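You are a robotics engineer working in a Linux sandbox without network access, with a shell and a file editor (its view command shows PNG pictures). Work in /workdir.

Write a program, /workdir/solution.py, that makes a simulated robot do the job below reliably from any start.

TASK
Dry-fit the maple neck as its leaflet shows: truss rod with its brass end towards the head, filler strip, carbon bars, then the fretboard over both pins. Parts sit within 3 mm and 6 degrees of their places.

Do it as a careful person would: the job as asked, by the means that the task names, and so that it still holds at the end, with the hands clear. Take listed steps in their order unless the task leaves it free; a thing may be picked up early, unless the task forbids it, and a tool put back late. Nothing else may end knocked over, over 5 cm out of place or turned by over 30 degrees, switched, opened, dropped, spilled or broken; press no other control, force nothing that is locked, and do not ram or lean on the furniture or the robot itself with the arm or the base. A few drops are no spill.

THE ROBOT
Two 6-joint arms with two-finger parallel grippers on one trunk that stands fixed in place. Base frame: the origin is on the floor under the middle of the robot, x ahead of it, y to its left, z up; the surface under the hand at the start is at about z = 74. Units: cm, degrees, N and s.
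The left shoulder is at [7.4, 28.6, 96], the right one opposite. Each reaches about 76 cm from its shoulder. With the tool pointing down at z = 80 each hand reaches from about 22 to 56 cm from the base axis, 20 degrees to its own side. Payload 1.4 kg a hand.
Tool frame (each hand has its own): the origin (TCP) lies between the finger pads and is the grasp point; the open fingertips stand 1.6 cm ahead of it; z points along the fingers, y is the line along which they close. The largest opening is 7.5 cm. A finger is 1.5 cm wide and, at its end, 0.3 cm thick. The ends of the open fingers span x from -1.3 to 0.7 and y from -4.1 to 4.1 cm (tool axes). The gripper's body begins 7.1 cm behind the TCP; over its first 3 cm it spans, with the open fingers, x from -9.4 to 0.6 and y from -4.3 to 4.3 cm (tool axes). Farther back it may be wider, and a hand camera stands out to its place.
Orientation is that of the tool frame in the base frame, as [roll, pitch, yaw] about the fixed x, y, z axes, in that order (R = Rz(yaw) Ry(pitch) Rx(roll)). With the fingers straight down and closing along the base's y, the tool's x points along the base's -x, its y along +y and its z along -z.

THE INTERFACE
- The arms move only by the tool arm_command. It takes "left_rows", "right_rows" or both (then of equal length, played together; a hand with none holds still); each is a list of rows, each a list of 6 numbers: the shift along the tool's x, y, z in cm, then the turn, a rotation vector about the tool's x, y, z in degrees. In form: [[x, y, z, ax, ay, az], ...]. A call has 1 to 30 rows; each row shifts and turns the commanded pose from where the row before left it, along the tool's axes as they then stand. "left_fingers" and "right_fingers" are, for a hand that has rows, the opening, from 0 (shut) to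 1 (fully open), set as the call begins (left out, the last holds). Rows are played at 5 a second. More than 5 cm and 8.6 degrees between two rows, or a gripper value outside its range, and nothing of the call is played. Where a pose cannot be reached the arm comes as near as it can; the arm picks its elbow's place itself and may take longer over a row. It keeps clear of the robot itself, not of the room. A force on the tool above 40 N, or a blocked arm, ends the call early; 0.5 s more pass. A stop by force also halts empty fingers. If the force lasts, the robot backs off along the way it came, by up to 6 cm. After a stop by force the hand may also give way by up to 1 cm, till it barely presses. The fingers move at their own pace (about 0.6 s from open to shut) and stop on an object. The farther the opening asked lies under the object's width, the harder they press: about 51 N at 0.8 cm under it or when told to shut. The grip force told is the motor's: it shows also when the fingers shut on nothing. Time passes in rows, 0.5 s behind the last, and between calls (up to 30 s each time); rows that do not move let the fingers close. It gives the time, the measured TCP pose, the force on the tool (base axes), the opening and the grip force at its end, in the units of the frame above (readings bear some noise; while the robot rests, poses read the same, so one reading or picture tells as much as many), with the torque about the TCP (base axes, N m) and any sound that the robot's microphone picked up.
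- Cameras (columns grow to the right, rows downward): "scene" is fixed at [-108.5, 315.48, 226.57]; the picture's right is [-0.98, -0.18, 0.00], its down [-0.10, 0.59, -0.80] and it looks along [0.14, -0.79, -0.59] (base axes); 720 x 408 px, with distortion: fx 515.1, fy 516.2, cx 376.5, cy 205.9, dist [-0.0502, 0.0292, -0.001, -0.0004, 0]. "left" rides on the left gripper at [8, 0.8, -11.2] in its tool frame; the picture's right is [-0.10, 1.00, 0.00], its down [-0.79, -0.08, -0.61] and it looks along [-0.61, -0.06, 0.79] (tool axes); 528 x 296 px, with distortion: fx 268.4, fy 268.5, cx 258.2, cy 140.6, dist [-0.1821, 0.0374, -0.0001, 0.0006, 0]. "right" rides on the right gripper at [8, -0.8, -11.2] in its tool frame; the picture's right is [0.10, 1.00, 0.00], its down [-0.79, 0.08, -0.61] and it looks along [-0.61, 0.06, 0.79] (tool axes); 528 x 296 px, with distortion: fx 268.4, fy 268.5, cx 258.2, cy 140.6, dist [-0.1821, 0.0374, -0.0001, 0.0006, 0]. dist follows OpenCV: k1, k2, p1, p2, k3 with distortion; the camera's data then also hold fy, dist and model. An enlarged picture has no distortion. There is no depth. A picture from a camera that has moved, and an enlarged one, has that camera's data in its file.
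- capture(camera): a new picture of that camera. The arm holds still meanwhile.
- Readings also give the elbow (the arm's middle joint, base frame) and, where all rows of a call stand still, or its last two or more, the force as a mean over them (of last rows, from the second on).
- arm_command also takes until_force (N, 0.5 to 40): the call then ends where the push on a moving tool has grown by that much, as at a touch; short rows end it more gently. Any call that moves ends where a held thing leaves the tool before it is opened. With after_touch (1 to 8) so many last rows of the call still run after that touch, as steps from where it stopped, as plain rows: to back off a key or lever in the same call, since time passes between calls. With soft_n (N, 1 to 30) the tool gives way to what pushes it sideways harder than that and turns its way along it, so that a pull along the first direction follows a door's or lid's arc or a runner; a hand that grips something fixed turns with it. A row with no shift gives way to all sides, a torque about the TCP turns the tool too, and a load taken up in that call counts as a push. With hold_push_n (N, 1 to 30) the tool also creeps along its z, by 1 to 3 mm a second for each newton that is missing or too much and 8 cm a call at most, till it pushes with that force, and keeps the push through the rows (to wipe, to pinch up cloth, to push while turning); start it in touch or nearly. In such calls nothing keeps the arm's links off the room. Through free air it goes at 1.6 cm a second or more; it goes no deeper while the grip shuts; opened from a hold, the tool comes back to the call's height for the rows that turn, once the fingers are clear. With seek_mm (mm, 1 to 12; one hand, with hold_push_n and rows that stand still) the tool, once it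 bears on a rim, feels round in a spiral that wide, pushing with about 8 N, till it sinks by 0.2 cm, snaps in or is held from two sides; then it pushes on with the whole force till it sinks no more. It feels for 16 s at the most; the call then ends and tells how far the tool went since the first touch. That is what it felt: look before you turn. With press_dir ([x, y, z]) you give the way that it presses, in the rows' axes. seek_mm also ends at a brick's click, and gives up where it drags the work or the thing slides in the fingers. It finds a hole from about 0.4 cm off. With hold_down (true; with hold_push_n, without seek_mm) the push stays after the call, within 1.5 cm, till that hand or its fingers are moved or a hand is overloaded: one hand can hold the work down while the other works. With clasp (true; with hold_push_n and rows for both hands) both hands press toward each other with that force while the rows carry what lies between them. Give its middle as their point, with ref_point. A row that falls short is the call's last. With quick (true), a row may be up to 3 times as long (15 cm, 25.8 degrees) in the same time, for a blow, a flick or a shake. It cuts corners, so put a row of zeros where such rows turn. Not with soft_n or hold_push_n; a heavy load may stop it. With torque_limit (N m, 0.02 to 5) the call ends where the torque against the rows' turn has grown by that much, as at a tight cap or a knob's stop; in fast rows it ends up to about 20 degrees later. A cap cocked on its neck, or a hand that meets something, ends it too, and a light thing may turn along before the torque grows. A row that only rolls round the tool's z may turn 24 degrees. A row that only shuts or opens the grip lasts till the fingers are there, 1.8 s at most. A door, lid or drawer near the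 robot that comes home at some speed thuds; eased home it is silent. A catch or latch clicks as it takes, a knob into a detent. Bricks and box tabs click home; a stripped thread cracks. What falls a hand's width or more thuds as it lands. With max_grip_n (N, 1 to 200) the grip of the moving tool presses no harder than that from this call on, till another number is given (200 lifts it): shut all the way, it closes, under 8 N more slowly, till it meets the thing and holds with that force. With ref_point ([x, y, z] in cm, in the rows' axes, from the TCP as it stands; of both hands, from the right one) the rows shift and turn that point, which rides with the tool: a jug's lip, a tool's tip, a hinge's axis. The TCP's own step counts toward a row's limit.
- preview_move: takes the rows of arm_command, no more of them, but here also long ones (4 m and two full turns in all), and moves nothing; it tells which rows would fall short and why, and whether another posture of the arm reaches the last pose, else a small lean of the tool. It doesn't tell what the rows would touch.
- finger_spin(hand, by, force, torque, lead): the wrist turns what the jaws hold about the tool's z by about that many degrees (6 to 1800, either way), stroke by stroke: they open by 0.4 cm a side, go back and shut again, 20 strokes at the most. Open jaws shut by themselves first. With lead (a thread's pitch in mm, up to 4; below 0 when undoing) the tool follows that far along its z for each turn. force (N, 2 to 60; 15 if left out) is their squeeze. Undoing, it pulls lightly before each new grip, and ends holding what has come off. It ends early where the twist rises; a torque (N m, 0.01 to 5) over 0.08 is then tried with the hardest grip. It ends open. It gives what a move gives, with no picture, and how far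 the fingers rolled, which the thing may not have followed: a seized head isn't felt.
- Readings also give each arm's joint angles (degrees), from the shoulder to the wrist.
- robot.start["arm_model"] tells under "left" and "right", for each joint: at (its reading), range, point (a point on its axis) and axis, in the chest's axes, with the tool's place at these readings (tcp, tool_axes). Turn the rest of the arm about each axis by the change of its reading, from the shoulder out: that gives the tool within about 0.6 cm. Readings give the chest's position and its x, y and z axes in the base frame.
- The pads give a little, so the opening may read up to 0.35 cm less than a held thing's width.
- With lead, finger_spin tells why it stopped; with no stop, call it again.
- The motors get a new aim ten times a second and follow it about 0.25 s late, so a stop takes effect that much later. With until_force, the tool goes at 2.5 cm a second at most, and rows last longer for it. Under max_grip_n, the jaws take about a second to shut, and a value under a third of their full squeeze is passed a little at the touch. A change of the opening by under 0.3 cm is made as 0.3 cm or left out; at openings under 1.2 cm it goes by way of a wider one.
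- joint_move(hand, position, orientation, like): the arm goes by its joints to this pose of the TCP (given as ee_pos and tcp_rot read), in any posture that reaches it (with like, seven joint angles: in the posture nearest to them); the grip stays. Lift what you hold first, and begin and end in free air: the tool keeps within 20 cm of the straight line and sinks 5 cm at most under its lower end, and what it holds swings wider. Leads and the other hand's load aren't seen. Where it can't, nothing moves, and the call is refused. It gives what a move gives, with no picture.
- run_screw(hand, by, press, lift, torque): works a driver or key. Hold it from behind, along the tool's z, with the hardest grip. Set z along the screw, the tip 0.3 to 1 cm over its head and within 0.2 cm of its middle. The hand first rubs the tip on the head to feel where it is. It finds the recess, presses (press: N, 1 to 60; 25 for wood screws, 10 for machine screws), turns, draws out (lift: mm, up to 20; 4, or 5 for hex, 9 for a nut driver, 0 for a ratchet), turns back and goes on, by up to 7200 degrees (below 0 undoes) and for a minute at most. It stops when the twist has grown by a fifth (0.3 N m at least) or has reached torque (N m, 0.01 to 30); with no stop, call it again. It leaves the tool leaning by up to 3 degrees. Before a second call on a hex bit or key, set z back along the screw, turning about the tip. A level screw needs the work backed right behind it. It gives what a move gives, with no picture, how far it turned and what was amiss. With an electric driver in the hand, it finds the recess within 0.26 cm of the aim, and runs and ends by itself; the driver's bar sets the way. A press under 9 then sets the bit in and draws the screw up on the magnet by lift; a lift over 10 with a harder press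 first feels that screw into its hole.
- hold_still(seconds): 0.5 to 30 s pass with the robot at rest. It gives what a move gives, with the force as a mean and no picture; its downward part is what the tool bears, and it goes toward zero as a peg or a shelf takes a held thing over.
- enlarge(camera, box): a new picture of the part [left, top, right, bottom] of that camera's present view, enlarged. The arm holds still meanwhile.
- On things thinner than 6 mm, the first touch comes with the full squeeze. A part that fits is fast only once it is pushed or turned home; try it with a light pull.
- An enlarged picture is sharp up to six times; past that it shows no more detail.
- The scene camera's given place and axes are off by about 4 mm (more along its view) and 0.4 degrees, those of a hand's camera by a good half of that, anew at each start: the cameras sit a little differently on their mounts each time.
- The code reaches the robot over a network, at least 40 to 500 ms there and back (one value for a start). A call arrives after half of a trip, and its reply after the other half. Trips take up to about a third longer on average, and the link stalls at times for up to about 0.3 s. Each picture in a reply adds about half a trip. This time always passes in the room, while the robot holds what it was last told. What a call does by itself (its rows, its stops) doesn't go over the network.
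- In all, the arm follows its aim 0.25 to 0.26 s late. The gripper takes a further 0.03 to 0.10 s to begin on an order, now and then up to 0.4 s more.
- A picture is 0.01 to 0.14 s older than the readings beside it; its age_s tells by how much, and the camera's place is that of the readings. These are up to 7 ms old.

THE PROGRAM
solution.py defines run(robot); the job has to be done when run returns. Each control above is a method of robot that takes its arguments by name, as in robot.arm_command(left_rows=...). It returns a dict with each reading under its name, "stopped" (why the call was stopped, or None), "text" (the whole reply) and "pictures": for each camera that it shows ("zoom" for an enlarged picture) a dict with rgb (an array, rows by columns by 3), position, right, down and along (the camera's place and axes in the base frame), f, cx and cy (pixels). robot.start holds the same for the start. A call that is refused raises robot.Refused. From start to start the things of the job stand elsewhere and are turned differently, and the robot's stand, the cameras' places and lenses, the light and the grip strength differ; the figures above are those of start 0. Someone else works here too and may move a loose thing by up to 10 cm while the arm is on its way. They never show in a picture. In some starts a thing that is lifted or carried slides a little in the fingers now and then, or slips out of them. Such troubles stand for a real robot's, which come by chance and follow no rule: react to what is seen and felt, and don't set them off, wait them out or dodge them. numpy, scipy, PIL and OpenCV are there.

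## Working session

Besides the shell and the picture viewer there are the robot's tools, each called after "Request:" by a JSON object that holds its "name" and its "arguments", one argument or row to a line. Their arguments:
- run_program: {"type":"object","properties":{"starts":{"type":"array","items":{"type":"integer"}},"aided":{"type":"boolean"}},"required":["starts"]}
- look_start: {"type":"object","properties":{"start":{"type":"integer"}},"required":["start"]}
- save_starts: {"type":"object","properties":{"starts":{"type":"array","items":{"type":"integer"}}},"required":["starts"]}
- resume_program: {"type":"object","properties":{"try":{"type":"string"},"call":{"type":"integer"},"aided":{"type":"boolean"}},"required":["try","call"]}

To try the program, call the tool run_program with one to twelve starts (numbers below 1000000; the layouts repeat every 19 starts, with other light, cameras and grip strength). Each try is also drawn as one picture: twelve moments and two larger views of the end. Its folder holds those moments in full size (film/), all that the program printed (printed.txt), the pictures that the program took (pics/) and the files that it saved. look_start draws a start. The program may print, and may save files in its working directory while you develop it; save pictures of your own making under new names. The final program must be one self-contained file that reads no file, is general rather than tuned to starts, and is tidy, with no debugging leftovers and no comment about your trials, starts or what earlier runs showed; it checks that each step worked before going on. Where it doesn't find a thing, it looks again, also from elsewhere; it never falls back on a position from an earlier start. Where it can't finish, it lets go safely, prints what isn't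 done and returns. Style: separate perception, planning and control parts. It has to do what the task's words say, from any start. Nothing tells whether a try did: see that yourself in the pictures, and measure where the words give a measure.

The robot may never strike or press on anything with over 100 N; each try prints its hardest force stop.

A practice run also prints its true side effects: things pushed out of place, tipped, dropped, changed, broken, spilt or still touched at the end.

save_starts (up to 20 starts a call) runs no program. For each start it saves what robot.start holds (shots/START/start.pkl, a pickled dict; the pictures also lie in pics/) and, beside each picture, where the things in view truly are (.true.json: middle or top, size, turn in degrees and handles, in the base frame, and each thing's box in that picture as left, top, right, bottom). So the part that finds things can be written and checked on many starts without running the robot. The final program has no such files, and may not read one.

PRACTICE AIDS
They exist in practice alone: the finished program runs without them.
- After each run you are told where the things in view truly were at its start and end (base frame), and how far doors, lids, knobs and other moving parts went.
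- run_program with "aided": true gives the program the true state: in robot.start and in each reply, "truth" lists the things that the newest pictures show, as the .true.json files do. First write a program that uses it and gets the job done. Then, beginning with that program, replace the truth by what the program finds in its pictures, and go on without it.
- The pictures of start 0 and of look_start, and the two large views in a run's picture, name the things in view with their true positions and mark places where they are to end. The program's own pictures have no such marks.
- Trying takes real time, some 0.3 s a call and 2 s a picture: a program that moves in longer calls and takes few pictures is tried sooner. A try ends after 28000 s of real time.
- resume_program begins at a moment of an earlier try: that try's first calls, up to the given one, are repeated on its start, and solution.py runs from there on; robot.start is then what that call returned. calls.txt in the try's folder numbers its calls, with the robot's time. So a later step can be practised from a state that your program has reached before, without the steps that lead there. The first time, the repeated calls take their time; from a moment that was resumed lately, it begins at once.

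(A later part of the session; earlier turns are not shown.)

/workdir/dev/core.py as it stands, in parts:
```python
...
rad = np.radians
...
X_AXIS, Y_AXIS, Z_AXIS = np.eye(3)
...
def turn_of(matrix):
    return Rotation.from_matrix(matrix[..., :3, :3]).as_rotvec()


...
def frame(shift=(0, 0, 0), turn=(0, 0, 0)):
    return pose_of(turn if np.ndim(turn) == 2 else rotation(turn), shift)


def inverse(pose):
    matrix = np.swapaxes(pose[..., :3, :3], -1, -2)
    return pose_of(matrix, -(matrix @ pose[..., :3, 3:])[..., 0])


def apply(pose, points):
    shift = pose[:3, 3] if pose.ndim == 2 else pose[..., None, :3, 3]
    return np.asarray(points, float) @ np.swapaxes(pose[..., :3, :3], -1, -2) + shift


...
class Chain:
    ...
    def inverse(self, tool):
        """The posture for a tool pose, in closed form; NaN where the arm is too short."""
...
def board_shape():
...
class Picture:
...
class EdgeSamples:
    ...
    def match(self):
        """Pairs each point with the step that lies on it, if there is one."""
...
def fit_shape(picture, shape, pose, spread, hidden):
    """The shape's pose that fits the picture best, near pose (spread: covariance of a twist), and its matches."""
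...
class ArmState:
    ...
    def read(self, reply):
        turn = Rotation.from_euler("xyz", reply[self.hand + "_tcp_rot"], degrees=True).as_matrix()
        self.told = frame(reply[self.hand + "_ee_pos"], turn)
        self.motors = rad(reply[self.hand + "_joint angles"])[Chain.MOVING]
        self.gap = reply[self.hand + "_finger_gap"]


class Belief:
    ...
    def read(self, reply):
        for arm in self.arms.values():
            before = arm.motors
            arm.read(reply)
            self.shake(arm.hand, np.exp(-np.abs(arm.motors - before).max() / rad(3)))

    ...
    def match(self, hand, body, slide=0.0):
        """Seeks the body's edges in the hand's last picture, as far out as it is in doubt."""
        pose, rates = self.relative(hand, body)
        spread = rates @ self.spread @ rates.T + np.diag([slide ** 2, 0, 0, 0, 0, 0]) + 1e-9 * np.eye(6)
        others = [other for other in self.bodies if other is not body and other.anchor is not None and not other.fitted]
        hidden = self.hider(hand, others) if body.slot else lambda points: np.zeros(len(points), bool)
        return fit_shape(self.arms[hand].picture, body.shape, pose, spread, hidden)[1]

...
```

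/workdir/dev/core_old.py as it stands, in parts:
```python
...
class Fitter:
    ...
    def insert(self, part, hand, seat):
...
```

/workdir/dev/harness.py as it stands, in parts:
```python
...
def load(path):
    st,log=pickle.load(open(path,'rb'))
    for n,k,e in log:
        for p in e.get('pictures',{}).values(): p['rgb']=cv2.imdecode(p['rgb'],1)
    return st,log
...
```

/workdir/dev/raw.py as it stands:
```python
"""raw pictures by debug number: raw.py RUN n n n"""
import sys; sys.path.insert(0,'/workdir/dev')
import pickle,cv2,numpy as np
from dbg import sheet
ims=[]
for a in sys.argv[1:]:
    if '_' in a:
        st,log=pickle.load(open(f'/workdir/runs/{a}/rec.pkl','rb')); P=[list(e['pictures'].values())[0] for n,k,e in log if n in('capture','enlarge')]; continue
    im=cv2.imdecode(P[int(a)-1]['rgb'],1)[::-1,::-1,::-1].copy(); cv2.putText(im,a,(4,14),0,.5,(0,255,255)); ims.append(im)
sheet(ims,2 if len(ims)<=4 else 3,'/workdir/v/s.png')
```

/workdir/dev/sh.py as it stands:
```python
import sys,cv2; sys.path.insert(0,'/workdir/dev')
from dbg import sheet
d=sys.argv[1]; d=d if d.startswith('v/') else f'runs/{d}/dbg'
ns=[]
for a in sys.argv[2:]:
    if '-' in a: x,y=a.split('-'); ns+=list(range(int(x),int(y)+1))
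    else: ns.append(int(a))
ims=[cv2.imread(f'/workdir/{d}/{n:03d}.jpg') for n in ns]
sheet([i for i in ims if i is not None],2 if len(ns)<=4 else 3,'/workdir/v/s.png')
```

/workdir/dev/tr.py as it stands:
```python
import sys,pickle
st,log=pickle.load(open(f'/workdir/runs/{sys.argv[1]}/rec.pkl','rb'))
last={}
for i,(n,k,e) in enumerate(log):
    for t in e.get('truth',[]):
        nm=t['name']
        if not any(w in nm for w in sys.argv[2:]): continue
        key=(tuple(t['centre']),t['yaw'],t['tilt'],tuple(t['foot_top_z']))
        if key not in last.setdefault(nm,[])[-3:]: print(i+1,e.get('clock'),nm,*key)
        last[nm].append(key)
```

```bash
cd /workdir && python3 dev/tr.py 028_start37 fretboard | awk '$2>460 && $2<620' | head -40; L=runs/028_start37/log.txt; a=$(grep -n "^\[461.9\] bar" $L | cut -d: -f1); b=$(grep -n "^\[592.0\] TROUBLE" $L | cut -d: -f1); sed -n "${a},${b}p" $L | cut -c1-210
```

```text
410 488.4 slotted fretboard (64.5, -14.6, 75.5) -93.0 0 (75.2, 75.8)
410 488.4 fretboard rest (65.8, -14.7, 74.6) -87.0 0 (74.0, 75.2)
414 491.5 slotted fretboard (64.1, -14.6, 75.5) -94.0 0 (75.2, 75.9)
418 494.3 slotted fretboard (64.0, -14.6, 75.5) -94.0 0 (75.2, 75.9)
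422 497.8 slotted fretboard (64.0, -14.6, 75.5) -95.0 0 (75.2, 75.9)
[461.9] bar r there True flush True
   go l 465s #393 [49.6 -3.5 93. ] dq [ 11.4  15.7 -37.8  22.7  17.6  21.4] eq [ 0.3  0.2 -1.   1.1 -0.2  0.3] e [-0.17 -0.28  0.23] F [-2.3, 5.0, -0.7] gap 7.49
   pic 259 l z1.0 neck 108/0.97 |neck [-0.19  0.07 -0.1 ] [-0.12  0.17  0.24]
   go r 468s #395 [ 53.3 -25.8  93. ] dq [  2.1   8.5 -27.8  18.9   0.7   1.3] eq [ 0.2 -0.3  0.1 -0.2  0.2  0.3] e [0.06 0.11 0.19] F [-5.3, -1.9, -1.3] gap 7.45
   pic 260 r z1.0 neck 228/0.99 boar 202/0.93/0.96 |neck [-0.16 -0.08 -0.04] [-0.17  0.16  0.14]
[467.6] candidates [(57.2, array([ 66.8, -12.4,  75.8]))]
   pic 261 l z4.1 boar 227/1.00/1.00
   pic 262 r z3.8 boar 223/1.00/1.00
   pic 263 l z3.4 boar 179/0.99/1.00
   pic 264 r z3.7 boar 189/0.97/1.00
[467.6] ends [{3}, {3}]
[467.6] swing right [ 67.26 -12.41  75.82] [ 4.68 11.89 -1.57] [ 65.45 -12.45  75.82]
   go r 476s #401 [ 70.5 -24.   81.9] dq [ -3.   34.  -26.6 -17.2   2.6  96.2] eq [ 0.1 -0.3 -0.6  0.   0.3  0.2] e [0.32 0.07 0.65] F [-4.3, -0.2, 1.4] gap 0.0
   go l 478s #402 [58.4  7.8 85. ] dq [-18.6   8.1   2.7 -12.8 -20.8 -26.9] eq [ 0.1  0.2 -0.5  1.6 -0.1  0.2] e [-0.41  0.03 -0.19] F [-8.1, 3.5, -0.5] gap 7.49
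   pic 265 l z1.0 neck 183/0.92 boar 217/0.96/0.97 |neck [-0.11 -0.12 -0.29] [-0.36  0.22  0.08]
   pic 266 r z1.0 neck 85/0.88 boar 95/0.98/1.00 |neck [-0.3   0.11  0.08] [ 0.29  0.13 -0.09]
   pic 267 l z3.2 neck 50/0.99 boar 277/0.96/0.95
[478.3] see [3, 3, 3]
   go r 482s #406 [ 70.4 -23.5  77. ] dq [-0.   4.   3.4 -6.9 -0.1  0.1] eq [ 0.1  0.3 -0.8  0.3 -0.   0.3] e [0.17 0.16 0.14] F [-3.8, -0.8, 1.5] gap 0.0
   pic 268 r z1.5 boar 121/0.99/1.00 |fret [-0.24  0.1  -0.05] [0.16 0.   0.02]
[482.1] grasp miss [-0.21  0.11  1.77]
   go r 485s #408 [ 70.4 -23.7  75.4] dq [-0.1  1.6  0.5 -2.   0.1 -0.4] eq [-0.1 -0.  -0.1 -0.1 -0.2  0.1] e [ 0.14 -0.03  0.19] F [-3.8, -1.3, 1.4] gap 0.0
   pic 269 r z1.4 boar 114/1.00/1.00
[484.8] grasp miss [0.01 0.1  0.21]
   go r 488s #410 [ 66.8 -24.   75.6] dq [ -0.  -11.7  24.1 -12.2   0.1  -0.1] eq [ 0.1  0.2 -0.6 -0.3  0.4  0.2] e [0.38 0.03 0.22] F [5.3, 0.3, -2.0] gap 0.0
   pic 270 l z1.0 neck 177/0.91 boar 192/0.97/0.99 |fret [ 0.14 -0.51  0.04] [-0.1  -0.04  2.34]
   pic 271 r z1.0 neck 93/0.99 boar 88/0.95/1.00 |neck [-0.17 -0.1  -0.11] [-0.23  0.01  0.03]
   pic 272 l z3.3 neck 24/1.00 boar 288/0.95/0.96
[488.4] see [3, 3, 3]
[488.4] swung 3.140951554223342 [-0.16  0.46  0.02] [0.03 0.01 2.45]
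   go r 492s #414 [ 66.  -23.7  75.8] dq [ 0.2 -2.4  5.2 -2.4  0.2  0. ] eq [ 0.   0.1 -0.4 -0.8  0.1 -0.1] e [ 0.48 -0.02  0.31] F [5.5, -0.3, -1.4] gap 0.0
   pic 273 l z1.0 neck 179/0.91 boar 193/0.96/0.99 |fret [-0.01 -0.33  0.02] [ 0.01 -0.01  1.08]
   pic 274 r z1.0 neck 121/0.99 boar 87/0.93/1.00 |neck [-0.13 -0.1  -0.11] [-0.22 -0.03  0.07]
   pic 275 l z3.3 neck 16/1.00 boar 290/0.98/0.99
[491.5] see [3, 3, 3]
[491.5] swung 0.8545061010216477 [-0.15  0.14  0.02] [0.11 0.01 1.14]
   go r 494s #418 [ 65.7 -23.7  75.8] dq [ 0.1 -1.2  2.5 -1.   0.2  0. ] eq [ 0.1  0.3 -1.   0.   0.5 -0. ] e [ 0.48 -0.04  0.28] F [5.4, -0.4, -2.1] gap 0.0
   pic 276 l z1.0 neck 178/0.93 boar 191/0.98/1.00 |fret [-0.08 -0.25  0.02] [ 0.08 -0.01  0.56]
   pic 277 r z1.0 neck 137/0.98 boar 88/0.97/1.00
   pic 278 l z3.3 neck 16/1.00 boar 291/0.97/0.97
[494.3] see [3, 3, 3]
[494.3] swung 0.32144334923563367 [-0.14  0.03  0.02] [0.13 0.04 0.67]
   go r 498s #422 [ 65.6 -23.6  80.4] dq [ 0.1 -5.7 -1.2  7.   0.  -0. ] eq [ 0.1  0.5 -0.2  0.3  0.3 -0.1] e [-0.17  0.07 -0.52] F [0.2, 0.2, -1.8] gap 0.0
[497.8] fretboard right [ 65.48 -12.31  75.84] grip [-0.33 -0.19  0.43] [11.81 44.32 -1.75]
   go r 506s #424 [ 63.1 -14.8  81.1] dq [   5.4   15.3  -36.9   33.4  -40.1 -155.6] eq [ 0.   1.1 -1.3  1.2 -0.3  0.1] e [-0.26  0.09 -0.44] F [-12.3, -0.5, 1.0] gap 7.49
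   go l 508s #425 [59.7  7.5 85.3] dq [-0.5  2.  -3.5  0.5 -0.3 -0.8] eq [ 0.1  0.  -0.6  0.7 -0.2  0.1] e [-0.01 -0.16  0.26] F [-6.2, 3.0, 1.2] gap 7.49
   pic 279 l z1.0 neck 119/1.00 boar 201/0.98/0.98 |neck [-0.12 -0.07 -0.2 ] [-0.27  0.17  0.1 ]
   pic 280 r z1.0 neck 172/1.00 boar 92/0.97/0.97 |neck [0.05 0.24 0.22] [0.51 0.3  0.16] |fret [-0.13  0.01 -0.06] [-0.1  -0.16  0.08]
   pic 281 l z3.1 neck 10/1.00 boar 289/0.97/0.97
[507.8] see [3, 3, 3]
   go r 512s #429 [ 64.4 -14.6  76.7] dq [ 0.1  6.9 -3.8 -3.9  0.4  0.2] eq [ 0.   1.5 -2.2  0.9  0.2  0.3] e [ 0.03  0.   -0.45] F [7.3, 0.7, -1.1] gap 7.49
   pic 282 r z2.2 neck 13/0.28 neck 13/0.32 boar 117/0.57/0.56
[511.8] TROUBLE the fretboard is no longer where it was
   go r 516s #432 [ 63.3 -15.   82.3] dq [-0.1 -9.2  4.8  4.4 -0.1 -0.1] eq [ 0.1  1.3 -1.9  1.5  0.   0.2] e [-0.18  0.1  -0.4 ] F [1.1, 0.5, -0.9] gap 7.49
   go l 520s #433 [28.6 27.2 97.2] dq [-16.  -52.9  43.6  45.1  -2.9  -0.1] eq [ 0.   0.2 -1.1  0.7 -0.2 -0.5] e [ 0.21 -0.08  0.39] F [1.4, -0.6, -0.4] gap 7.49
   go r 525s #434 [ 25.8 -29.   96.9] dq [ -5.9 -74.4  78.7  21.6  39.3  70.3] eq [-0.  -0.9  1.  -1.1  0.  -0.2] e [-0.01 -0.04 -0.16] F [2.1, 0.5, 0.2] gap 7.49
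   go l 530s #435 [48.6 -3.4 93. ] dq [ 35.4  40.  -36.2 -37.8  25.2  28.2] eq [ 0.2  0.1 -0.8  1.3 -0.4  0. ] e [-0.28 -0.14  0.17] F [-5.0, 4.1, 2.0] gap 7.49
   pic 283 l z1.0 neck 147/0.95
   go r 533s #437 [ 52.2 -25.9  93. ] dq [  2.4  36.5 -38.  -23.8  -3.7 -11.6] eq [-0.  -0.6  0.6 -0.4 -0.5 -0.3] e [-0.08  0.1   0.16] F [-2.2, -0.5, -0.3] gap 7.49
   pic 284 r z1.0 neck 276/0.99 boar 179/0.94/0.95 |neck [-0.13 -0.06 -0.02] [-0.12  0.1   0.2 ]
[533.2] candidates [(56.9, array([ 65.4, -11.5,  75.8]))]
   pic 285 l z1.0
   pic 286 r z1.0
   pic 287 l z4.0
   pic 288 r z3.8
   pic 289 l z3.3
   pic 290 r z3.9 boar 188/0.91/1.00 boar 188/0.91/1.00 |fret [ 0.56  0.26 -0.04] [ 0.11  0.1  -0.57]
[533.2]   roll 0 -> 0 [ 65.54 -12.22  75.8 ] 155.4
[533.2]   roll 15 -> 0 [ 65.53 -12.22  75.8 ] 155.5
[533.2]   roll -15 -> 0 [ 65.54 -12.22  75.81] 155.5
[533.2]   roll 0 -> 0 [ 65.54 -12.22  75.8 ] 140.4
[533.2]   roll 15 -> 0 [ 65.53 -12.22  75.8 ] 140.7
[533.2]   roll -15 -> 0 [ 65.54 -12.22  75.81] 140.3
   pic 291 l z4.1 boar 217/1.00/1.00
   pic 292 r z3.9 boar 233/1.00/1.00
   pic 293 l z3.3 boar 194/0.97/1.00
   pic 294 r z3.8 boar 183/0.91/1.00
[533.2] ends [{3}, {3}]
[533.2] fretboard right [ 65.53 -12.23  75.8 ] grip [-0.3  -0.2   0.47] [11.81 44.32 -1.75]
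   go r 543s #449 [ 63.7 -14.6  82.3] dq [  3.5  38.  -37.8   0.2 -35.3 -58.7] eq [ 0.1 -0.5 -0.3 -0.6 -0.   0.1] e [0.44 0.17 0.73] F [1.4, 0.0, 1.0] gap 7.49
   go l 546s #450 [59.8  7.5 85.5] dq [-19.7  12.4  -5.  -10.  -21.3 -27.6] eq [ 0.1  0.2 -1.   1.  -0.3 -0. ] e [-0.04 -0.19  0.25] F [-6.0, 2.3, -0.9] gap 7.49
   pic 295 l z1.0 neck 111/1.00 |neck [-0.13 -0.08 -0.23] [-0.31  0.2   0.1 ]
   pic 296 r z1.0 neck 170/1.00 |neck [0.02 0.14 0.14] [0.33 0.18 0.1 ]
   pic 297 l z1.0
   pic 298 r z1.0
   pic 299 l z3.1
   pic 300 r z4.9
   pic 301 l z3.4 boar 161/1.00/1.00 boar 161/1.00/1.00 |fret [-0.18  0.08 -0.08] [ 0.02 -0.07  0.08]
[545.5]   roll 0 -> 0 [ 65.6  -11.95  75.76] 129.3
[545.5]   roll 15 -> 0 [ 65.61 -11.95  75.77] 128.4
[545.5]   roll -15 -> 0 [ 65.58 -11.96  75.75] 129.5
[545.5]   roll 0 -> 0 [ 65.6  -11.95  75.76] 114.2
[545.5]   roll 15 -> 0 [ 65.61 -11.95  75.77] 113.3
[545.5]   roll -15 -> 0 [ 65.59 -11.95  75.75] 114.4
   pic 302 l z1.0 neck 109/1.00 boar 203/0.98/0.98
   pic 303 r z1.0 neck 172/1.00 boar 90/0.97/0.96
   pic 304 l z3.1 neck 8/1.00 boar 286/0.95/0.95
[545.5] see [3, 3, 3]
   go r 552s #461 [ 64.2 -14.4  77. ] dq [ 0.1  8.9 -6.3 -2.1  0.3  0.3] eq [ 0.1 -1.3  2.6 -1.4 -0.   0.1] e [-0.17  0.07 -0.03] F [-1.8, -0.7, 0.3] gap 7.49
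   pic 305 r z2.2 neck 14/0.14 neck 18/0.97 boar 113/0.99/0.98 |neck [0.18 0.52 0.22] [ 1.56 -0.06  0.28] |fret [-0.39 -0.05 -0.13] [-0.21  0.25 -0.08]
[552.5] grasp miss [ 0.07 -0.6   1.53]
   go r 555s #463 [ 64.5 -14.4  76. ] dq [ 0.   1.8 -3.2  0.5 -0.  -0.1] eq [-0.1  0.6  0.8 -0.4 -0.1 -0.2] e [-0.35 -0.14 -1.04] F [-1.5, -0.6, -0.2] gap 7.49
   pic 306 r z2.2 neck 8/0.22 boar 166/0.90/0.85 |fret [-0.31  0.54  0.06] [1.48 0.08 0.04]
[555.4] grasp miss [ 0.25 -0.54  0.54]
   go r 558s #465 [ 64.7 -14.1  76.3] dq [ 0.3 -0.3 -1.3  0.1  0.4  0.4] eq [ 0.1  0.8 -0.5  0.5  0.2 -0. ] e [-0.28  0.01 -0.64] F [0.4, -1.2, -0.5] gap 7.49
   pic 307 r z2.2 neck 10/0.23 neck 9/0.34 boar 129/0.93/0.86 |fret [-0.25  0.57  0.09] [1.6  0.18 0.11]
[558.4] grasp miss [-0.06 -0.46  0.87]
   go r 561s #467 [ 65.4 -14.2  76. ] dq [-0.1  1.4 -0.6 -2.  -0.3 -0. ] eq [-0.1 -0.9  0.9 -0.6 -0.  -0.1] e [ 0.22 -0.07  0.55] F [-9.2, -1.2, 0.8] gap 7.49
   pic 308 r z2.2 neck 12/0.25 neck 11/0.48 boar 180/0.72/0.75 |fret [0.64 0.57 0.28] [ 1.15 -0.38 -0.45]
[561.1] grasp miss [-0.99  0.24  0.43]
   go r 564s #469 [ 65.  -15.   75.5] dq [-0.6  0.6 -1.   2.   0.3 -0.4] eq [-0.1 -0.   0.5 -0.2 -0.1  0.1] e [-0.13 -0.08 -0.22] F [-8.5, -1.0, 2.2] gap 7.49
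   pic 309 r z2.2 boar 139/0.76/0.81
[564.4] grasp miss [0.22 0.32 0.09]
   go r 567s #471 [ 65.1 -14.5  76. ] dq [ 0.4  0.2 -0.5  0.6 -0.   0.2] eq [ 0.1 -0.5  0.  -0.5  0.  -0. ] e [0.32 0.17 0.56] F [8.1, -0.8, 1.0] gap 7.49
   pic 310 r z2.2 neck 11/0.28 neck 9/0.48 boar 110/0.67/0.50 boar 114/0.60/0.39 |fret [-0.19  0.11  0.56] [0.42 0.06 0.07]
[567.4] grasp miss [ 0.15  0.16 -0.39]
   go r 571s #474 [ 64.9 -14.4  75.5] dq [ 0.2  0.  -0.2  1.  -0.2  0.2] eq [ 0.1  1.4 -1.8  0.4  0.1 -0.2] e [ 0.11  0.05 -0.45] F [1.0, 0.5, 1.4] gap 7.49
[571.3] TROUBLE the right arm was held back
   go r 576s #476 [ 64.  -14.8  81.4] dq [ -0.1 -12.1  10.8   1.3  -0.1  -0.1] eq [-0.  -0.2  0.8 -0.1 -0.3 -0.6] e [-0.16 -0.01 -0.16] F [-8.5, 0.3, -1.9] gap 7.49
[575.8] fretboard right [ 65.63 -11.75  75.72] grip [-0.22 -0.22  0.55] [11.81 44.32 -1.75]
   go r 577s #477 [ 63.4 -14.9  81.4] dq [-0.1 -1.4  2.4 -0.3 -0.   0.7] eq [-0.  -1.1  2.5 -1.6 -0.1 -0.8] e [-0.1  -0.03 -0.15] F [-10.1, 0.0, -0.6] gap 7.49
   go l 579s #478 [59.7  7.6 85.1] dq [-0.1 -0.6  2.  -1.4 -0.1 -0.2] eq [ 0.1  0.5 -1.1  1.1 -0.2  0.2] e [-0.06 -0.2  -0.01] F [6.0, -2.0, -0.6] gap 7.49
   pic 311 l z1.0 neck 132/1.00
   pic 312 r z1.0 neck 176/1.00 |neck [0.06 0.14 0.14] [0.31 0.14 0.01]
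   pic 313 l z1.0
   pic 314 r z1.0
   pic 315 l z3.1
   pic 316 r z4.9
   pic 317 l z3.4 boar 166/1.00/1.00 boar 165/1.00/1.00 |fret [ 0.14 -0.11  0.1 ] [-0.03  0.14  0.11]
[578.9]   roll 0 -> 0 [ 65.65 -11.78  75.77] 127.5
[578.9]   roll 15 -> 0 [ 65.66 -11.77  75.77] 127.4
[578.9]   roll -15 -> 0 [ 65.64 -11.78  75.76] 128.3
[578.9]   roll 0 -> 0 [ 65.65 -11.78  75.76] 112.4
[578.9]   roll 15 -> 0 [ 65.65 -11.77  75.77] 112.3
[578.9]   roll -15 -> 0 [ 65.64 -11.78  75.76] 113.3
   pic 318 l z1.0 neck 135/0.98 boar 203/0.97/0.97
   pic 319 r z1.0 neck 175/1.00 boar 90/0.97/0.96
   pic 320 l z3.2 neck 12/1.00 boar 289/0.96/0.95
[578.9] see [3, 3, 3]
   go r 586s #489 [ 64.2 -14.6  76.5] dq [ 0.1  9.3 -8.4 -0.5  0.2  0.5] eq [-0.  -0.5  2.5 -1.5  0.2  0.1] e [-0.26 -0.13 -0.69] F [-7.2, -0.6, 0.3] gap 7.49
   pic 321 r z2.2 neck 10/0.32 neck 10/0.30 boar 117/0.98/0.95 |fret [-0.27  0.54  0.02] [1.46 0.22 0.11]
[585.9] grasp miss [ 0.34 -0.72  0.96]
   go r 589s #491 [ 64.6 -14.3  75.9] dq [ 0.2  1.1 -3.   0.3 -0.  -0.1] eq [-0.   1.5 -0.9  0.5 -0.1 -0. ] e [-0.33 -0.08 -1.1 ] F [0.5, 0.1, -0.1] gap 7.49
   pic 322 r z2.2 neck 8/0.17 neck 8/0.14 boar 168/0.76/0.86 |fret [0.31 0.49 0.22] [ 0.96 -0.2  -0.46]
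[588.8] grasp miss [-0.52 -0.43  0.23]
   go r 592s #493 [ 64.9 -14.7  77.4] dq [-0.3 -1.7  0.7  0.3  0.4  0. ] eq [ 0.  -2.   3.7 -2.5 -0.1  0.1] e [0.02 0.06 0.24] F [-14.1, -1.6, 1.3] gap 7.49
   pic 323 r z2.1 neck 16/0.17 neck 16/0.23 boar 102/0.60/0.59
[592.0] TROUBLE the fretboard is no longer where it was
```

```bash
cd /workdir && cat > /tmp/g.py <<'EOF'
import glob,re,sys,numpy as np
for d in sorted(glob.glob('runs/02[38]_*')):
    go={}
    for l in open(d+'/log.txt'):
        m=re.match(r'\s+go (.) (\d+)s #(\d+) (\[.*?\])',l)
        if m: go[m[1]]=(m[2],m[3],m[4])
        m=re.match(r'\s+pic (\d+) (.) z(\S+)',l)
        if m and int(m[1])>14:
            for n,a,b in re.findall(r'\|(neck) \[(.*?)\] \[(.*?)\]',l):
                w=np.array(b.split(),float)
                if abs(w).max()>.9: print(d[5:],m[1],m[2],go[m[2]],a,'|',b)
EOF
python3 /tmp/g.py | cut -c1-150 | head -70; python3 dev/sh.py 028_start37 280 282 305 306 308 321
```

```text
023_start38 84 l ('186', '134', '[ 26.9 -10.6  83.6]')  0.29 -0.23  0.61 |  0.3 -1.   0.1
028_start37 305 r ('552', '461', '[ 64.2 -14.4  77. ]') 0.18 0.52 0.22 |  1.56 -0.06  0.28
028_start38 80 l ('176', '129', '[ 33.2 -12.   84.1]')  0.3  -0.18  0.82 |  0.4  -1.    0.07
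```

View /workdir/v/s.png

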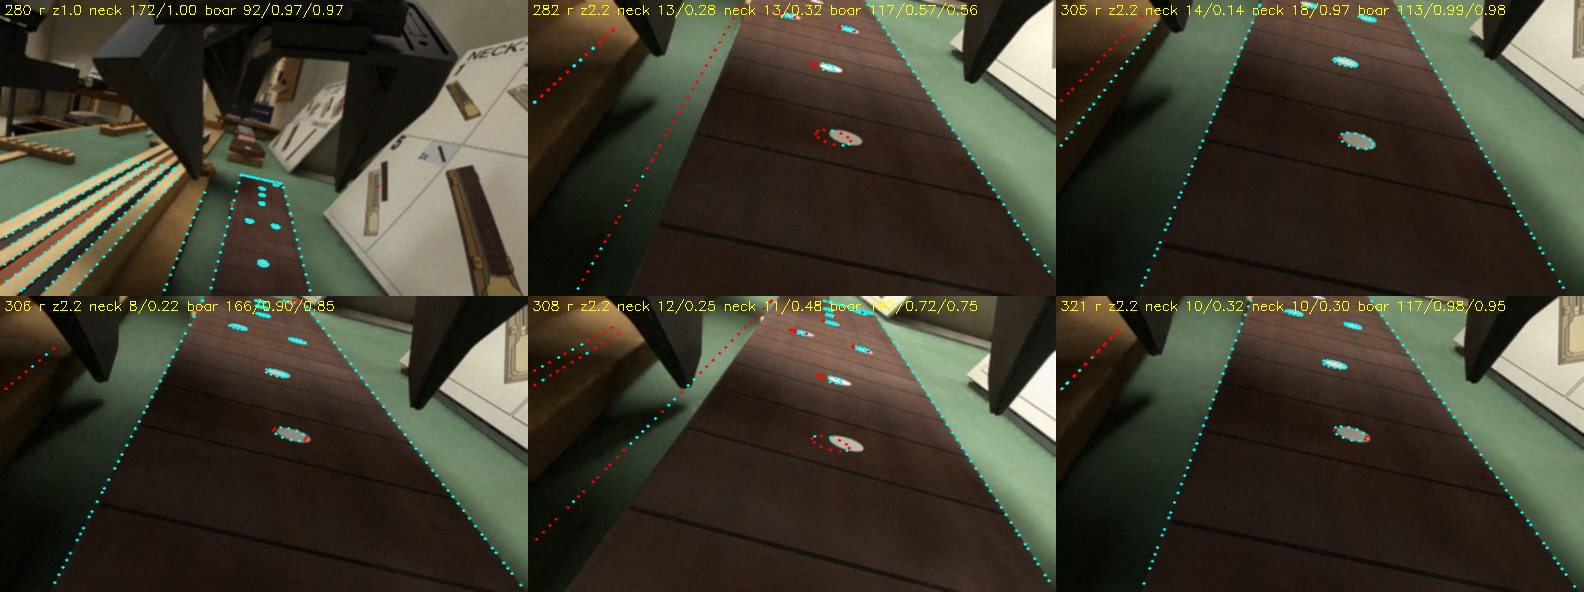

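```bash
cd /workdir && cat > /tmp/g.py <<'EOF'
import pickle,numpy as np
st,log=pickle.load(open('runs/028_start37/rec.pkl','rb'))
print(st['arm_model']['right']['range'])
for i in (424,429,432,449,461,463,465,467,469,471,474,489,491,493):
    e=log[i-1][2]; print(i,log[i-1][0],e.get('right_joint angles'),e.get('right_ee_pos'),e.get('right_ft_force'),e.get('right_torque'))
EOF
python3 /tmp/g.py; L=runs/028_start37/log.txt;  b=$(grep -n "^\[592.0\] TROUBLE" $L | cut -d: -f1); tail -n +$b $L | grep -E "grip|miss|gap [0-6]|in hand" | head -12 | cut -c1-200
```

```text
[[-148.0, 173.0], [-88.0, 118.0], [0.0, 0.0], [2.0, 175.0], [-88.0, 88.0], [2.0, 178.0], [-118.0, 118.0]]
424 arm_command [7.4, 71.8, 0.0, 35.0, 52.7, 49.6, -66.0] [63.06, -14.77, 81.1] [-12.3, -0.5, 1.0] [-0.1, -0.03, -0.08]
429 arm_command [7.6, 80.3, 0.0, 28.0, 49.8, 50.2, -65.4] [64.44, -14.56, 76.7] [7.3, 0.7, -1.1] [0.01, 0.05, 0.05]
432 arm_command [7.3, 72.4, 0.0, 31.1, 55.6, 50.0, -65.3] [63.34, -14.96, 82.28] [1.1, 0.5, -0.9] [-0.03, -0.08, -0.01]
449 arm_command [7.6, 70.5, 0.0, 35.3, 51.5, 49.9, -65.8] [63.66, -14.6, 82.28] [1.4, 0.0, 1.0] [0.01, 0.08, -0.04]
461 arm_command [7.8, 78.1, 0.0, 31.7, 48.0, 50.2, -65.4] [64.24, -14.39, 77.04] [-1.8, -0.7, 0.3] [0.04, 0.03, 0.03]
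463 arm_command [7.7, 80.5, 0.0, 29.3, 48.1, 50.1, -65.7] [64.47, -14.44, 76.01] [-1.5, -0.6, -0.2] [0.01, -0.05, 0.02]
465 arm_command [8.1, 81.0, 0.0, 27.5, 48.7, 50.7, -65.3] [64.71, -14.09, 76.3] [0.4, -1.2, -0.5] [0.06, -0.03, 0.01]
467 arm_command [7.9, 81.5, 0.0, 27.8, 46.1, 50.4, -65.4] [65.38, -14.15, 75.98] [-9.2, -1.2, 0.8] [0.02, -0.03, 0.03]
469 arm_command [7.2, 82.1, 0.0, 27.3, 47.9, 50.6, -65.7] [64.97, -15.0, 75.46] [-8.5, -1.0, 2.2] [0.05, -0.09, -0.02]
471 arm_command [7.7, 81.8, 0.0, 26.8, 48.0, 50.6, -65.5] [65.1, -14.52, 76.01] [8.1, -0.8, 1.0] [-0.01, 0.25, 0.19]
474 joint_move [7.8, 83.2, 0.0, 24.8, 49.4, 50.5, -65.5] [64.9, -14.43, 75.53] [1.0, 0.5, 1.4] [-0.03, 0.02, -0.01]
489 arm_command [7.6, 78.9, 0.0, 31.2, 48.2, 50.4, -65.3] [64.17, -14.64, 76.5] [-7.2, -0.6, 0.3] [0.06, -0.06, 0.02]
491 arm_command [7.8, 81.5, 0.0, 27.3, 49.0, 50.3, -65.4] [64.57, -14.34, 75.92] [0.5, 0.1, -0.1] [0.04, 0.01, 0.05]
493 arm_command [7.5, 77.8, 0.0, 31.7, 46.8, 50.6, -65.3] [64.89, -14.73, 77.43] [-14.1, -1.6, 1.3] [0.04, -0.12, 0.04]
[613.6] fretboard right [ 65.69 -12.09  75.8 ] grip [ 3.69 -0.23  0.46] [12.97 44.   -4.59]
[632.8] grasp miss [-0.08 -0.21  1.28]
[635.5] grasp miss [ 0.04 -0.01  0.05]
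[637.3] gap 5.07
   go r 641s #531 [ 62.8 -18.3  80. ] dq [ 0.1 -6.9 -0.2  7.   0.   0. ] eq [ 0.2  1.2  0.5  1.   0.7 -0.9] e [-0.84 -0.02 -1.62] F [2.0, 0.8, -2.6] gap 5.07
[640.6] fretboard in hand 5.07 [ 0.05 -0.35 -0.05] [1.08 1.59 8.34]
   go r 648s #537 [ 52.2 -16.6  81.4] dq [  2.2 -26.5  44.8 -18.2  -3.6 -10.1] eq [0.1 0.4 2.1 0.5 0.7 0.1] e [-1.5  -0.3  -1.51] F [-3.2, 0.0, -2.7] gap 5.07
   go r 655s #542 [ 53.  -16.5  78.6] dq [ 0.2  3.3  0.8 -7.1 -0.7 -0.1] eq [-0.2  0.2  0.4  0.8  0.8 -0.2] e [-0.51 -0.42 -0.57] F [-0.6, -0.9, 0.5] gap 5.07
   go r 658s #545 [ 53.3 -16.2  79. ] dq [ 0.2 -0.2 -0.4 -0.8 -0.7  0. ] eq [0.2 0.1 0.1 0.2 0.6 0.3] e [-0.19 -0.03 -0.26] F [0.5, 0.0, 1.4] gap 5.07
   go r 662s #548 [ 53.4 -16.2  79.1] dq [-0.2 -0.1 -0.1 -0.2 -0.7 -0.4] eq [ 0.   0.  -0.   0.4  0.2 -0.3] e [-0.12 -0.05 -0.09] F [0.3, -1.0, 0.8] gap 5.07
   go r 664s #551 [ 53.3 -16.4  78. ] dq [-0.2  1.9  0.  -1.8 -0.3  0.4] eq [ 0.1 -0.3 -0.   0.7 -0.1  0.1] e [-0.22  0.06  0.15] F [-4.5, 0.7, 1.7] gap 5.07
[676.9] fretboard right [ 54.97 -10.03  78.34] grip [-0.24 -0.    1.14] [ 0. 25.  0.]
```

```bash
cd /workdir && cat > /tmp/g.py <<'EOF'
import pickle,numpy as np
st,log=pickle.load(open('runs/028_start37/rec.pkl','rb'))
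for i in (424,425,426,427,428,429,430,431,461,462,463,464):
    n,k,e=log[i-1]; p=list(e.get('pictures',{}).items())
    print(i,n,e.get('clock'),e.get('right_joint angles'),e.get('right_ee_pos'),e.get('right_tcp_rot'),[(c,q['position'],q['along'],q.get('age_s')) for c,q in p])
print(log[428][2]['text'])
print([t for t in log[427][2]['truth']])
EOF
python3 /tmp/g.py | cut -c1-1500; python3 dev/raw.py 028_start37 279 295 280 282
```

```text
424 arm_command 506.4 [7.4, 71.8, 0.0, 35.0, 52.7, 49.6, -66.0] [63.06, -14.77, 81.1] [-174.0, 44.2, -96.5] []
425 arm_command 507.8 [7.5, 71.9, 0.0, 34.0, 52.8, 49.6, -66.0] [63.36, -14.64, 81.51] [-173.1, 44.4, -95.7] []
426 capture None None None None [('left', array([47.41, 12.24, 89.38]), array([ 0.9001, -0.3505, -0.2589]), 0.079)]
427 capture None None None None [('right', array([ 61.4 , -27.97,  84.03]), array([ 0.135 ,  0.9809, -0.1396]), 0.096)]
428 enlarge None None None None [('zoom', array([47.42, 12.24, 89.38]), array([ 0.9001, -0.3505, -0.2588]), 0.091)]
429 arm_command 511.8 [7.6, 80.3, 0.0, 28.0, 49.8, 50.2, -65.4] [64.44, -14.56, 76.7] [-172.5, 44.1, -95.9] []
430 enlarge None None None None [('zoom', array([ 62.29, -27.89,  79.2 ]), array([ 0.1452,  0.9786, -0.1455]), 0.09)]
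431 arm_command 513.4 [7.6, 80.3, 0.0, 28.2, 49.7, 50.2, -65.4] [64.38, -14.57, 76.6] [-172.8, 44.1, -96.1] []
461 arm_command 552.5 [7.8, 78.1, 0.0, 31.7, 48.0, 50.2, -65.4] [64.24, -14.39, 77.04] [-172.2, 44.1, -95.5] []
462 enlarge None None None None [('zoom', array([ 62.17, -27.71,  79.59]), array([ 0.1424,  0.9791, -0.1449]), 0.073)]
463 arm_command 555.4 [7.7, 80.5, 0.0, 29.3, 48.1, 50.1, -65.7] [64.47, -14.44, 76.01] [-172.0, 44.1, -95.3] []
464 enlarge None None None None [('zoom', array([ 62.43, -27.74,  78.55]), array([ 0.141 ,  0.9795, -0.1442]), 0.089)]
clock: 511.8
left_ee_pos: [59.71, 7.55, 85.32]
left_tcp_rot: [177.3, 37.5, 160.1]
left_ft_force: [-6.9, 2.5, -0.2]
left_torque: [0.01, -0.1, 0.07]
left_finger_gap: 7.49
left_finger_force: 0.1
left_joint angles: [23.9, 51.2, 0.0, 65.1, 26.4, 95.1, 3.2]
left_elbow: [26.59, 20.81, 112.6]
right_ee_pos: [64.44, -14.56, 76.7]
right_tcp_rot: [-172.5, 44.1, -95.9]
right_ft_force: [7.3, 0.7, -1.1]
right_torque: [0.01, 0.05, 0.05]
right_finger_gap: 7.49
right_finger_force: 0.1
right_joint angles: [7.6, 80.3, 0.0, 28.0, 49.8, 50.2, -65.4]
right_elbow: [33.81, -26.29, 100.51]
right joints allow a turn about the tool's z of: [0.0, -50.0]
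chest position: [-0.01, -0.02, 96.01]
chest axes: [[1.0, 0.0, 0.0], [0.0, 1.0, 0.0], [0.0, 0.0, 1.0]]
[{'name': 'truss rod', 'centre': [54.0, -11.1, 76.3], 'size': [43.3, 0.9, 1.0], 'yaw': -90.0, 'tilt': 0, 'foot_top_z': [75.8, 76.8]}, {'name': 'mahogany filler strip', 'centre': [54.0, -10.0, 77.1], 'size': [40.6, 0.6, 0.6], 'yaw': -90.0, 'tilt': 0, 'foot_top_z': [76.8, 77.4]}, {'name': 'carbon bar', 'centre': [52.6, -9.9, 76.9], 'size': [37.0, 0.5, 1.0], 'yaw': -90.0, 'tilt': 0, 'foot_top_z': [76.4, 77.4]}, {'name': 'carbon bar', 'centre': [55.4, -9.9, 76.9], 'size': [37.0, 0.5, 1.0], 'yaw': -90.0, 'tilt': 0, 'foot_top_z': [76.4, 77.4]}, {'name': 'slotted fretboard', 'centre': [64.0, -14.6, 75.5], 'size': [46.0, 5.9, 0.6], 'yaw': -95.0, 'tilt': 0, 'foot_top_z': [75.2, 75.9]}, {'name': 'fretboard rest', 'centre': [65.8, -14.7, 74.6], 'size': [27.4, 6.6, 1.2], 'yaw': -87.0, 'tilt': 0, 'foot_top_z': [74.0, 75.2]}, {'name': 'neck leaflet', 'centre': [83.3, -18.1, 87.3], 'size': [42.0, 19.3, 26.5], 'yaw': -90.0, 'tilt': 0, 'foot_top_z': [74.0, 100.5]}, {'name': 'strip rest', 'centre': [37.6, -10.2, 74.7], 'size': [25.4, 12.0, 1.5], 'yaw': -86.0, 'tilt': 0, 'foot_top_z': [74.0, 75.5]}, {'name': 'tuner bushing', 'centre': [36.5, 25.5, 75.6], 'size': [1.5, 1.5, 1.5], 'yaw': -5.0, 'tilt': 0, 'foot_top_z': [74.8, 76.3]}, {'name': 'slotted bone nut', 'centre': [41.8, 33.5, 74.5], 'size': [4.4, 0.5, 1.0], 'yaw': -86.0, 'tilt': 0, 'foot_top_z': [74.0, 74.9]}, {'name': 'bushing block', 'centre': [36.5, 33.5, 74.8], 'size': [20.0, 3.2, 1.6], 'yaw': -90.0, 'tilt': 0, 'foot_top_z': [74.0, 75
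```

View /workdir/v/s.png

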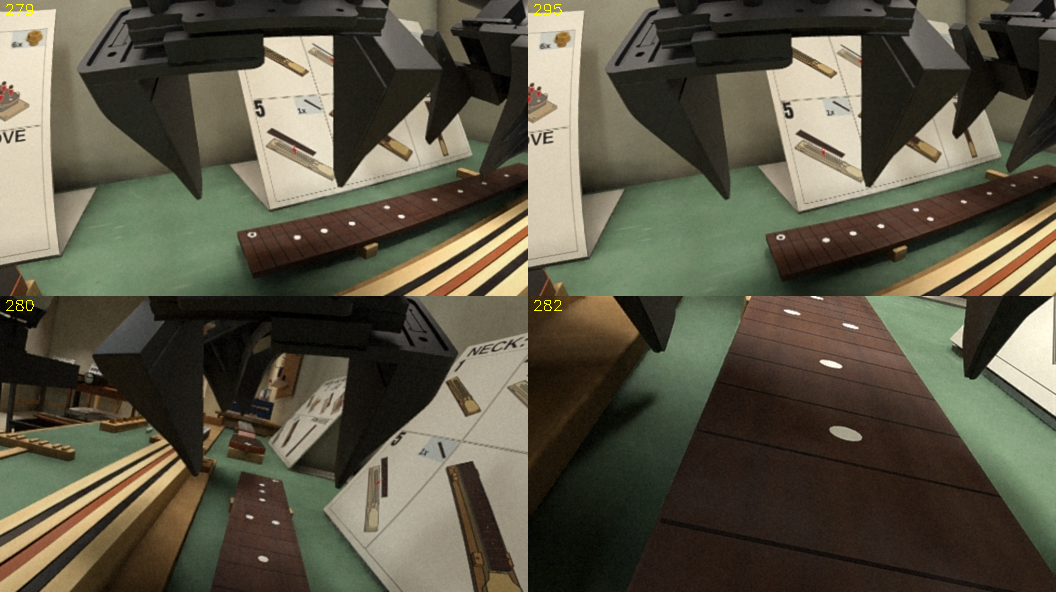

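```bash
cd /workdir && cat > /tmp/g.py <<'EOF'
import sys; sys.path.insert(0,'/workdir/dev')
from harness import *
st,log=load('runs/028_start37/rec.pkl')
P=[(i+1,k['camera'],list(e['pictures'].values())[0]) for i,(n,k,e) in enumerate(log) if n in('capture','enlarge')]
sh=board_shape(); B=frame((65.55,-12.2,75.8),rad(-93)*Z_AXIS)
last=None
for n in [266,268,269,271,274,277,280,282,296,303,305,306,307,308,309,310,319,321,322,323]+list(range(335,356)):
    i,c,p=P[n-1]
    if c!='right': continue
    pic=Picture(p); best=None
    for k in range(6):
        r=np.random.default_rng(k); B0=B@frame(r.normal(size=3)*(.5,.3,.2)*(k>0))
        T,s=fit_shape(pic,sh,inverse(pic.told_pose)@B0,np.diag(np.r_[1,.7,.5,rad([3,1.5,2.5])]**2),lambda x:np.zeros(len(x),bool))
        if s is not None and (best is None or s.evidence>best[1].evidence): best=T,s
    if best is None: continue
    W=pic.told_pose@best[0]; q=[e['right_joint angles'] for _,_,e in log[:i] if 'right_joint angles' in e][-1]
    near=apply(W,(apply(inverse(W),pic.told_pose[:3,3])[0],0,0))
    print(n,i,q,'q',round(best[1].quality,2),W[:3,3].round(2),np.degrees(turn_of(inverse(B)@W)).round(1))
EOF
python3 /tmp/g.py
```

```text
266 404 [1.1, 69.4, 0.0, 41.8, 36.2, 88.5, 89.6] q 0.99 [ 66.3  -15.08  75.46] [-4.3  0.8  5.1]
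268 407 [1.5, 73.7, 0.0, 44.4, 29.6, 88.4, 90.0] q 0.88 [ 66.34 -13.12  75.46] [-1.3  0.6  5.4]
269 409 [1.3, 75.3, 0.0, 44.8, 27.5, 88.3, 89.7] q 0.83 [ 66.47 -13.31  75.17] [2.9 0.9 5.4]
271 412 [1.1, 63.8, 0.0, 68.3, 15.0, 88.8, 89.7] q 0.62 [ 65.15 -13.38  75.16] [-3.7 -0.5 -0.7]
274 416 [1.6, 61.5, 0.0, 73.1, 11.8, 89.1, 89.6] q 0.61 [ 64.79 -11.02  75.27] [-4.3 -0.3 -1.7]
277 420 [1.8, 60.6, 0.0, 74.6, 10.8, 89.8, 89.6] q 0.66 [ 64.47 -14.75  75.17] [-4.3  0.6 -1.7]
280 427 [7.5, 71.9, 0.0, 34.0, 52.8, 49.6, -66.0] q 0.97 [ 63.93 -14.63  75.28] [-4.2  0.1 -1.7]
282 430 [7.6, 80.3, 0.0, 28.0, 49.8, 50.2, -65.4] q 1.0 [ 64.87 -14.67  75.3 ] [-5.3  0.1 -1.8]
296 452 [7.6, 70.5, 0.0, 35.3, 51.5, 49.8, -65.8] q 0.97 [ 63.78 -14.63  75.24] [-4.2  0.2 -1.7]
303 459 [7.6, 70.5, 0.0, 35.3, 51.5, 49.8, -65.8] q 0.98 [ 63.85 -14.63  75.25] [-4.2  0.1 -1.7]
305 462 [7.8, 78.1, 0.0, 31.7, 48.0, 50.2, -65.4] q 1.0 [ 64.66 -14.7   75.27] [-5.2  0.1 -1.8]
306 464 [7.7, 80.5, 0.0, 29.3, 48.1, 50.1, -65.7] q 0.99 [ 64.93 -14.64  75.26] [-5.3  0.1 -1.8]
307 466 [8.1, 81.0, 0.0, 27.5, 48.7, 50.7, -65.3] q 1.0 [ 65.05 -14.64  75.27] [-5.3  0.1 -1.8]
308 468 [7.9, 81.5, 0.0, 27.8, 46.1, 50.4, -65.4] q 0.98 [ 65.34 -14.56  75.19] [-5.3  0.1 -1.7]
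309 470 [7.2, 82.1, 0.0, 27.3, 47.9, 50.6, -65.7] q 0.99 [ 64.87 -14.7   75.1 ] [-5.7  0.1 -1.7]
310 472 [7.7, 81.8, 0.0, 26.8, 48.0, 50.6, -65.5] q 1.0 [ 65.27 -14.65  75.25] [-5.4  0.1 -1.7]
319 487 [7.3, 70.1, 0.0, 37.1, 50.2, 49.9, -66.0] q 0.97 [ 63.97 -14.94  75.26] [-4.6  0.1 -2. ]
321 490 [7.6, 78.9, 0.0, 31.2, 48.2, 50.4, -65.3] q 1.0 [ 64.8  -14.69  75.25] [-5.3  0.1 -1.8]
322 492 [7.8, 81.5, 0.0, 27.3, 49.0, 50.3, -65.4] q 0.99 [ 65.1  -14.54  75.26] [-5.1  0.1 -1.8]
323 494 [7.5, 77.8, 0.0, 31.7, 46.8, 50.6, -65.3] q 0.82 [ 65.49 -10.18  75.56] [-4.   0.1 -1.8]
335 512 [4.0, 34.1, 0.0, 72.0, 53.6, 85.7, -6.8] q 0.39 [ 66.7  -10.97  76.27] [ 0.1  0.9 -2.7]
337 516 [3.5, 68.2, 0.0, 40.7, 50.6, 49.5, -66.7] q 0.98 [ 63.84 -14.87  75.32] [-4.2  0.4 -2.1]
339 518 [3.5, 68.2, 0.0, 40.7, 50.6, 49.5, -66.7] q 0.98 [ 63.84 -14.9   75.34] [-4.4  0.4 -2. ]
341 520 [3.5, 68.2, 0.0, 40.7, 50.6, 49.5, -66.7] q 1.0 [ 63.85 -14.84  75.34] [-4.7  0.3 -2. ]
344 523 [3.5, 68.2, 0.0, 40.7, 50.6, 49.5, -66.7] q 0.99 [ 63.85 -14.81  75.29] [-3.8  0.4 -2. ]
346 526 [4.0, 73.5, 0.0, 41.4, 44.4, 49.8, -66.4] q 1.0 [ 64.14 -14.76  75.34] [-5.7  0.3 -1.8]
347 528 [4.0, 74.4, 0.0, 42.4, 41.9, 50.2, -66.2] q 1.0 [ 64.22 -14.74  75.31] [-5.5  0.3 -1.8]
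348 530 [4.0, 74.5, 0.0, 42.3, 41.4, 50.1, -66.4] q 0.53 [ 64.38 -13.64  76.12] [-2.5 -0.3  1.6]
349 532 [4.3, 68.8, 0.0, 42.6, 49.4, 50.8, -67.3] q 0.51 [ 65.21 -12.43  77.72] [-9.5  2.9 -4.7]
351 534 [4.3, 68.8, 0.0, 42.6, 49.4, 50.8, -67.3] q 0.42 [ 65.54 -13.33  76.57] [-0.8  2.8 -4.4]
354 540 [6.6, 42.7, 0.0, 89.3, 31.7, 47.8, -77.3] q 0.46 [ 63.52 -10.83  76.33] [-3.9  0.7  4.8]
```

```bash
cd /workdir && cat > /tmp/g.py <<'EOF'
import glob,re,pickle,numpy as np
for d in sorted(glob.glob('runs/02[0-38]_*')):
    try: L=open(d+'/log.txt').read().split('\n'); st,log=pickle.load(open(d+'/rec.pkl','rb'))
    except Exception: continue
    for i,l in enumerate(L):
        m=re.match(r'\[\s*[\d.]+\] fretboard (left|right) (\[.*?\]) grip (.*)',l)
        if not m: continue
        n=0; last=None; big=0
        for x in L[i+1:]:
            g=re.match(r'\s+go (.) \d+s #(\d+)',x)
            if g and g[1]==m[1][0]: last=int(g[2])
            n+='grasp miss' in x
            for a in re.findall(r'\|\w+ \[(.*?)\]',x):
                if n or 'z2.' in x: big=max(big,abs(float(a.split()[1])))
            if re.search(r'\] gap |TROUBLE',x): break
        q=log[last-1][2].get(m[1]+'_joint angles')
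        if q and q[3]<55: print(d[5:],m[1],m[3],'elbow',q[3],'tries',n,'jump',big,x[8:30])
EOF
python3 /tmp/g.py
```

```text
Traceback (most recent call last):
  File "/tmp/g.py", line 16, in <module>
    q=log[last-1][2].get(m[1]+'_joint angles')
          ~~~~^~
TypeError: unsupported operand type(s) for -: 'NoneType' and 'int'
```

```bash
cd /workdir && sed -i 's/        q=log\[last-1\]/        if not last: continue\n        q=log[last-1]/' /tmp/g.py && python3 /tmp/g.py
```

```text
023_start32 right [ 0.27 -0.    1.04] [ 0. 45.  0.] elbow 45.1 tries 0 jump 0 362s #251 [59.8 -8.8 8
023_start34 right [-0.88 -0.    1.13] [0. 5. 0.] elbow 51.6 tries 0 jump 0 409s #304 [ 54.9 -16.3
023_start35 right [ 0.27 -0.    1.04] [ 0. 45.  0.] elbow 41.1 tries 0 jump 0 360s #347 [ 58.7 -13.7
023_start36 left [-3.59 -0.16  0.45] [ 10.65 -44.61  -1.09] elbow 41.0 tries 0 jump 0 313s #280 [62.4  3.3 8
023_start36 left [-3.61 -0.13  0.46] [  9.48 -44.88  -3.93] elbow 34.7 tries 0 jump 0 339s #299 [62.8  3.8 8
023_start36 right [ 5.69 -0.19  0.46] [11.81 44.32 -1.75] elbow 43.1 tries 0 jump 0 369s #320 [62.4 -6.5 8
023_start36 left [-2.02 -0.    1.09] [  0. -40.   0.] elbow 51.4 tries 0 jump 0 429s #369 [53.5 -0.6 8
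023_start38 left [-1.87 -0.    1.13] [  0. -35.   0.] elbow 40.8 tries 0 jump 0 327s #237 [56.   2.3 8
023_start40 right [-0.38 -0.    1.15] [ 0. 20.  0.] elbow 43.5 tries 0 jump 0 474s #348 [ 58.4 -13.9
023_start41 right [ 0.27 -0.    1.04] [ 0. 45.  0.] elbow 40.3 tries 0 jump 0 420s #282 [57.6 -8.2 8
028_start32 right [ 0.27 -0.    1.04] [ 0. 45.  0.] elbow 43.7 tries 0 jump 0 392s #307 [59.8 -8.9 8
028_start35 right [ 0.27 -0.    1.04] [ 0. 45.  0.] elbow 41.7 tries 0 jump 0 284s #277 [ 58.4 -13.7
028_start36 left [-5.52 -0.2   0.51] [ 11.66 -39.34   2.25] elbow 41.6 tries 0 jump 0 318s #288 [62.6  5.1 8
028_start36 left [-2.02 -0.    1.09] [  0. -40.   0.] elbow 48.2 tries 0 jump 0 364s #332 [54.  -1.2 8
028_start37 right [-0.33 -0.19  0.43] [11.81 44.32 -1.75] elbow 35.0 tries 0 jump 0 506s #424 [ 63.1 -14.8
028_start37 right [-0.3  -0.2   0.47] [11.81 44.32 -1.75] elbow 35.3 tries 0 jump 0 543s #449 [ 63.7 -14.6
028_start37 right [-0.22 -0.22  0.55] [11.81 44.32 -1.75] elbow 37.3 tries 0 jump 0 577s #477 [ 63.4 -14.9
028_start37 right [ 3.69 -0.23  0.46] [12.97 44.   -4.59] elbow 40.7 tries 0 jump 0 623s #513 [ 63.4 -18.7
028_start37 right [-0.24 -0.    1.14] [ 0. 25.  0.] elbow 52.3 tries 0 jump 0 684s #564 [ 54.3 -12.1
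028_start38 left [-1.87 -0.    1.13] [  0. -35.   0.] elbow 42.6 tries 0 jump 0 324s #250 [55.8  2.7 8
028_start40 right [-0.38 -0.    1.15] [ 0. 20.  0.] elbow 41.8 tries 0 jump 0 422s #322 [ 58.4 -13.6
028_start41 right [-0.3  -0.04  0.6 ] [ 2.4  39.99  0.87] elbow 42.6 tries 0 jump 0 456s #356 [57.7 -7.7 8
```

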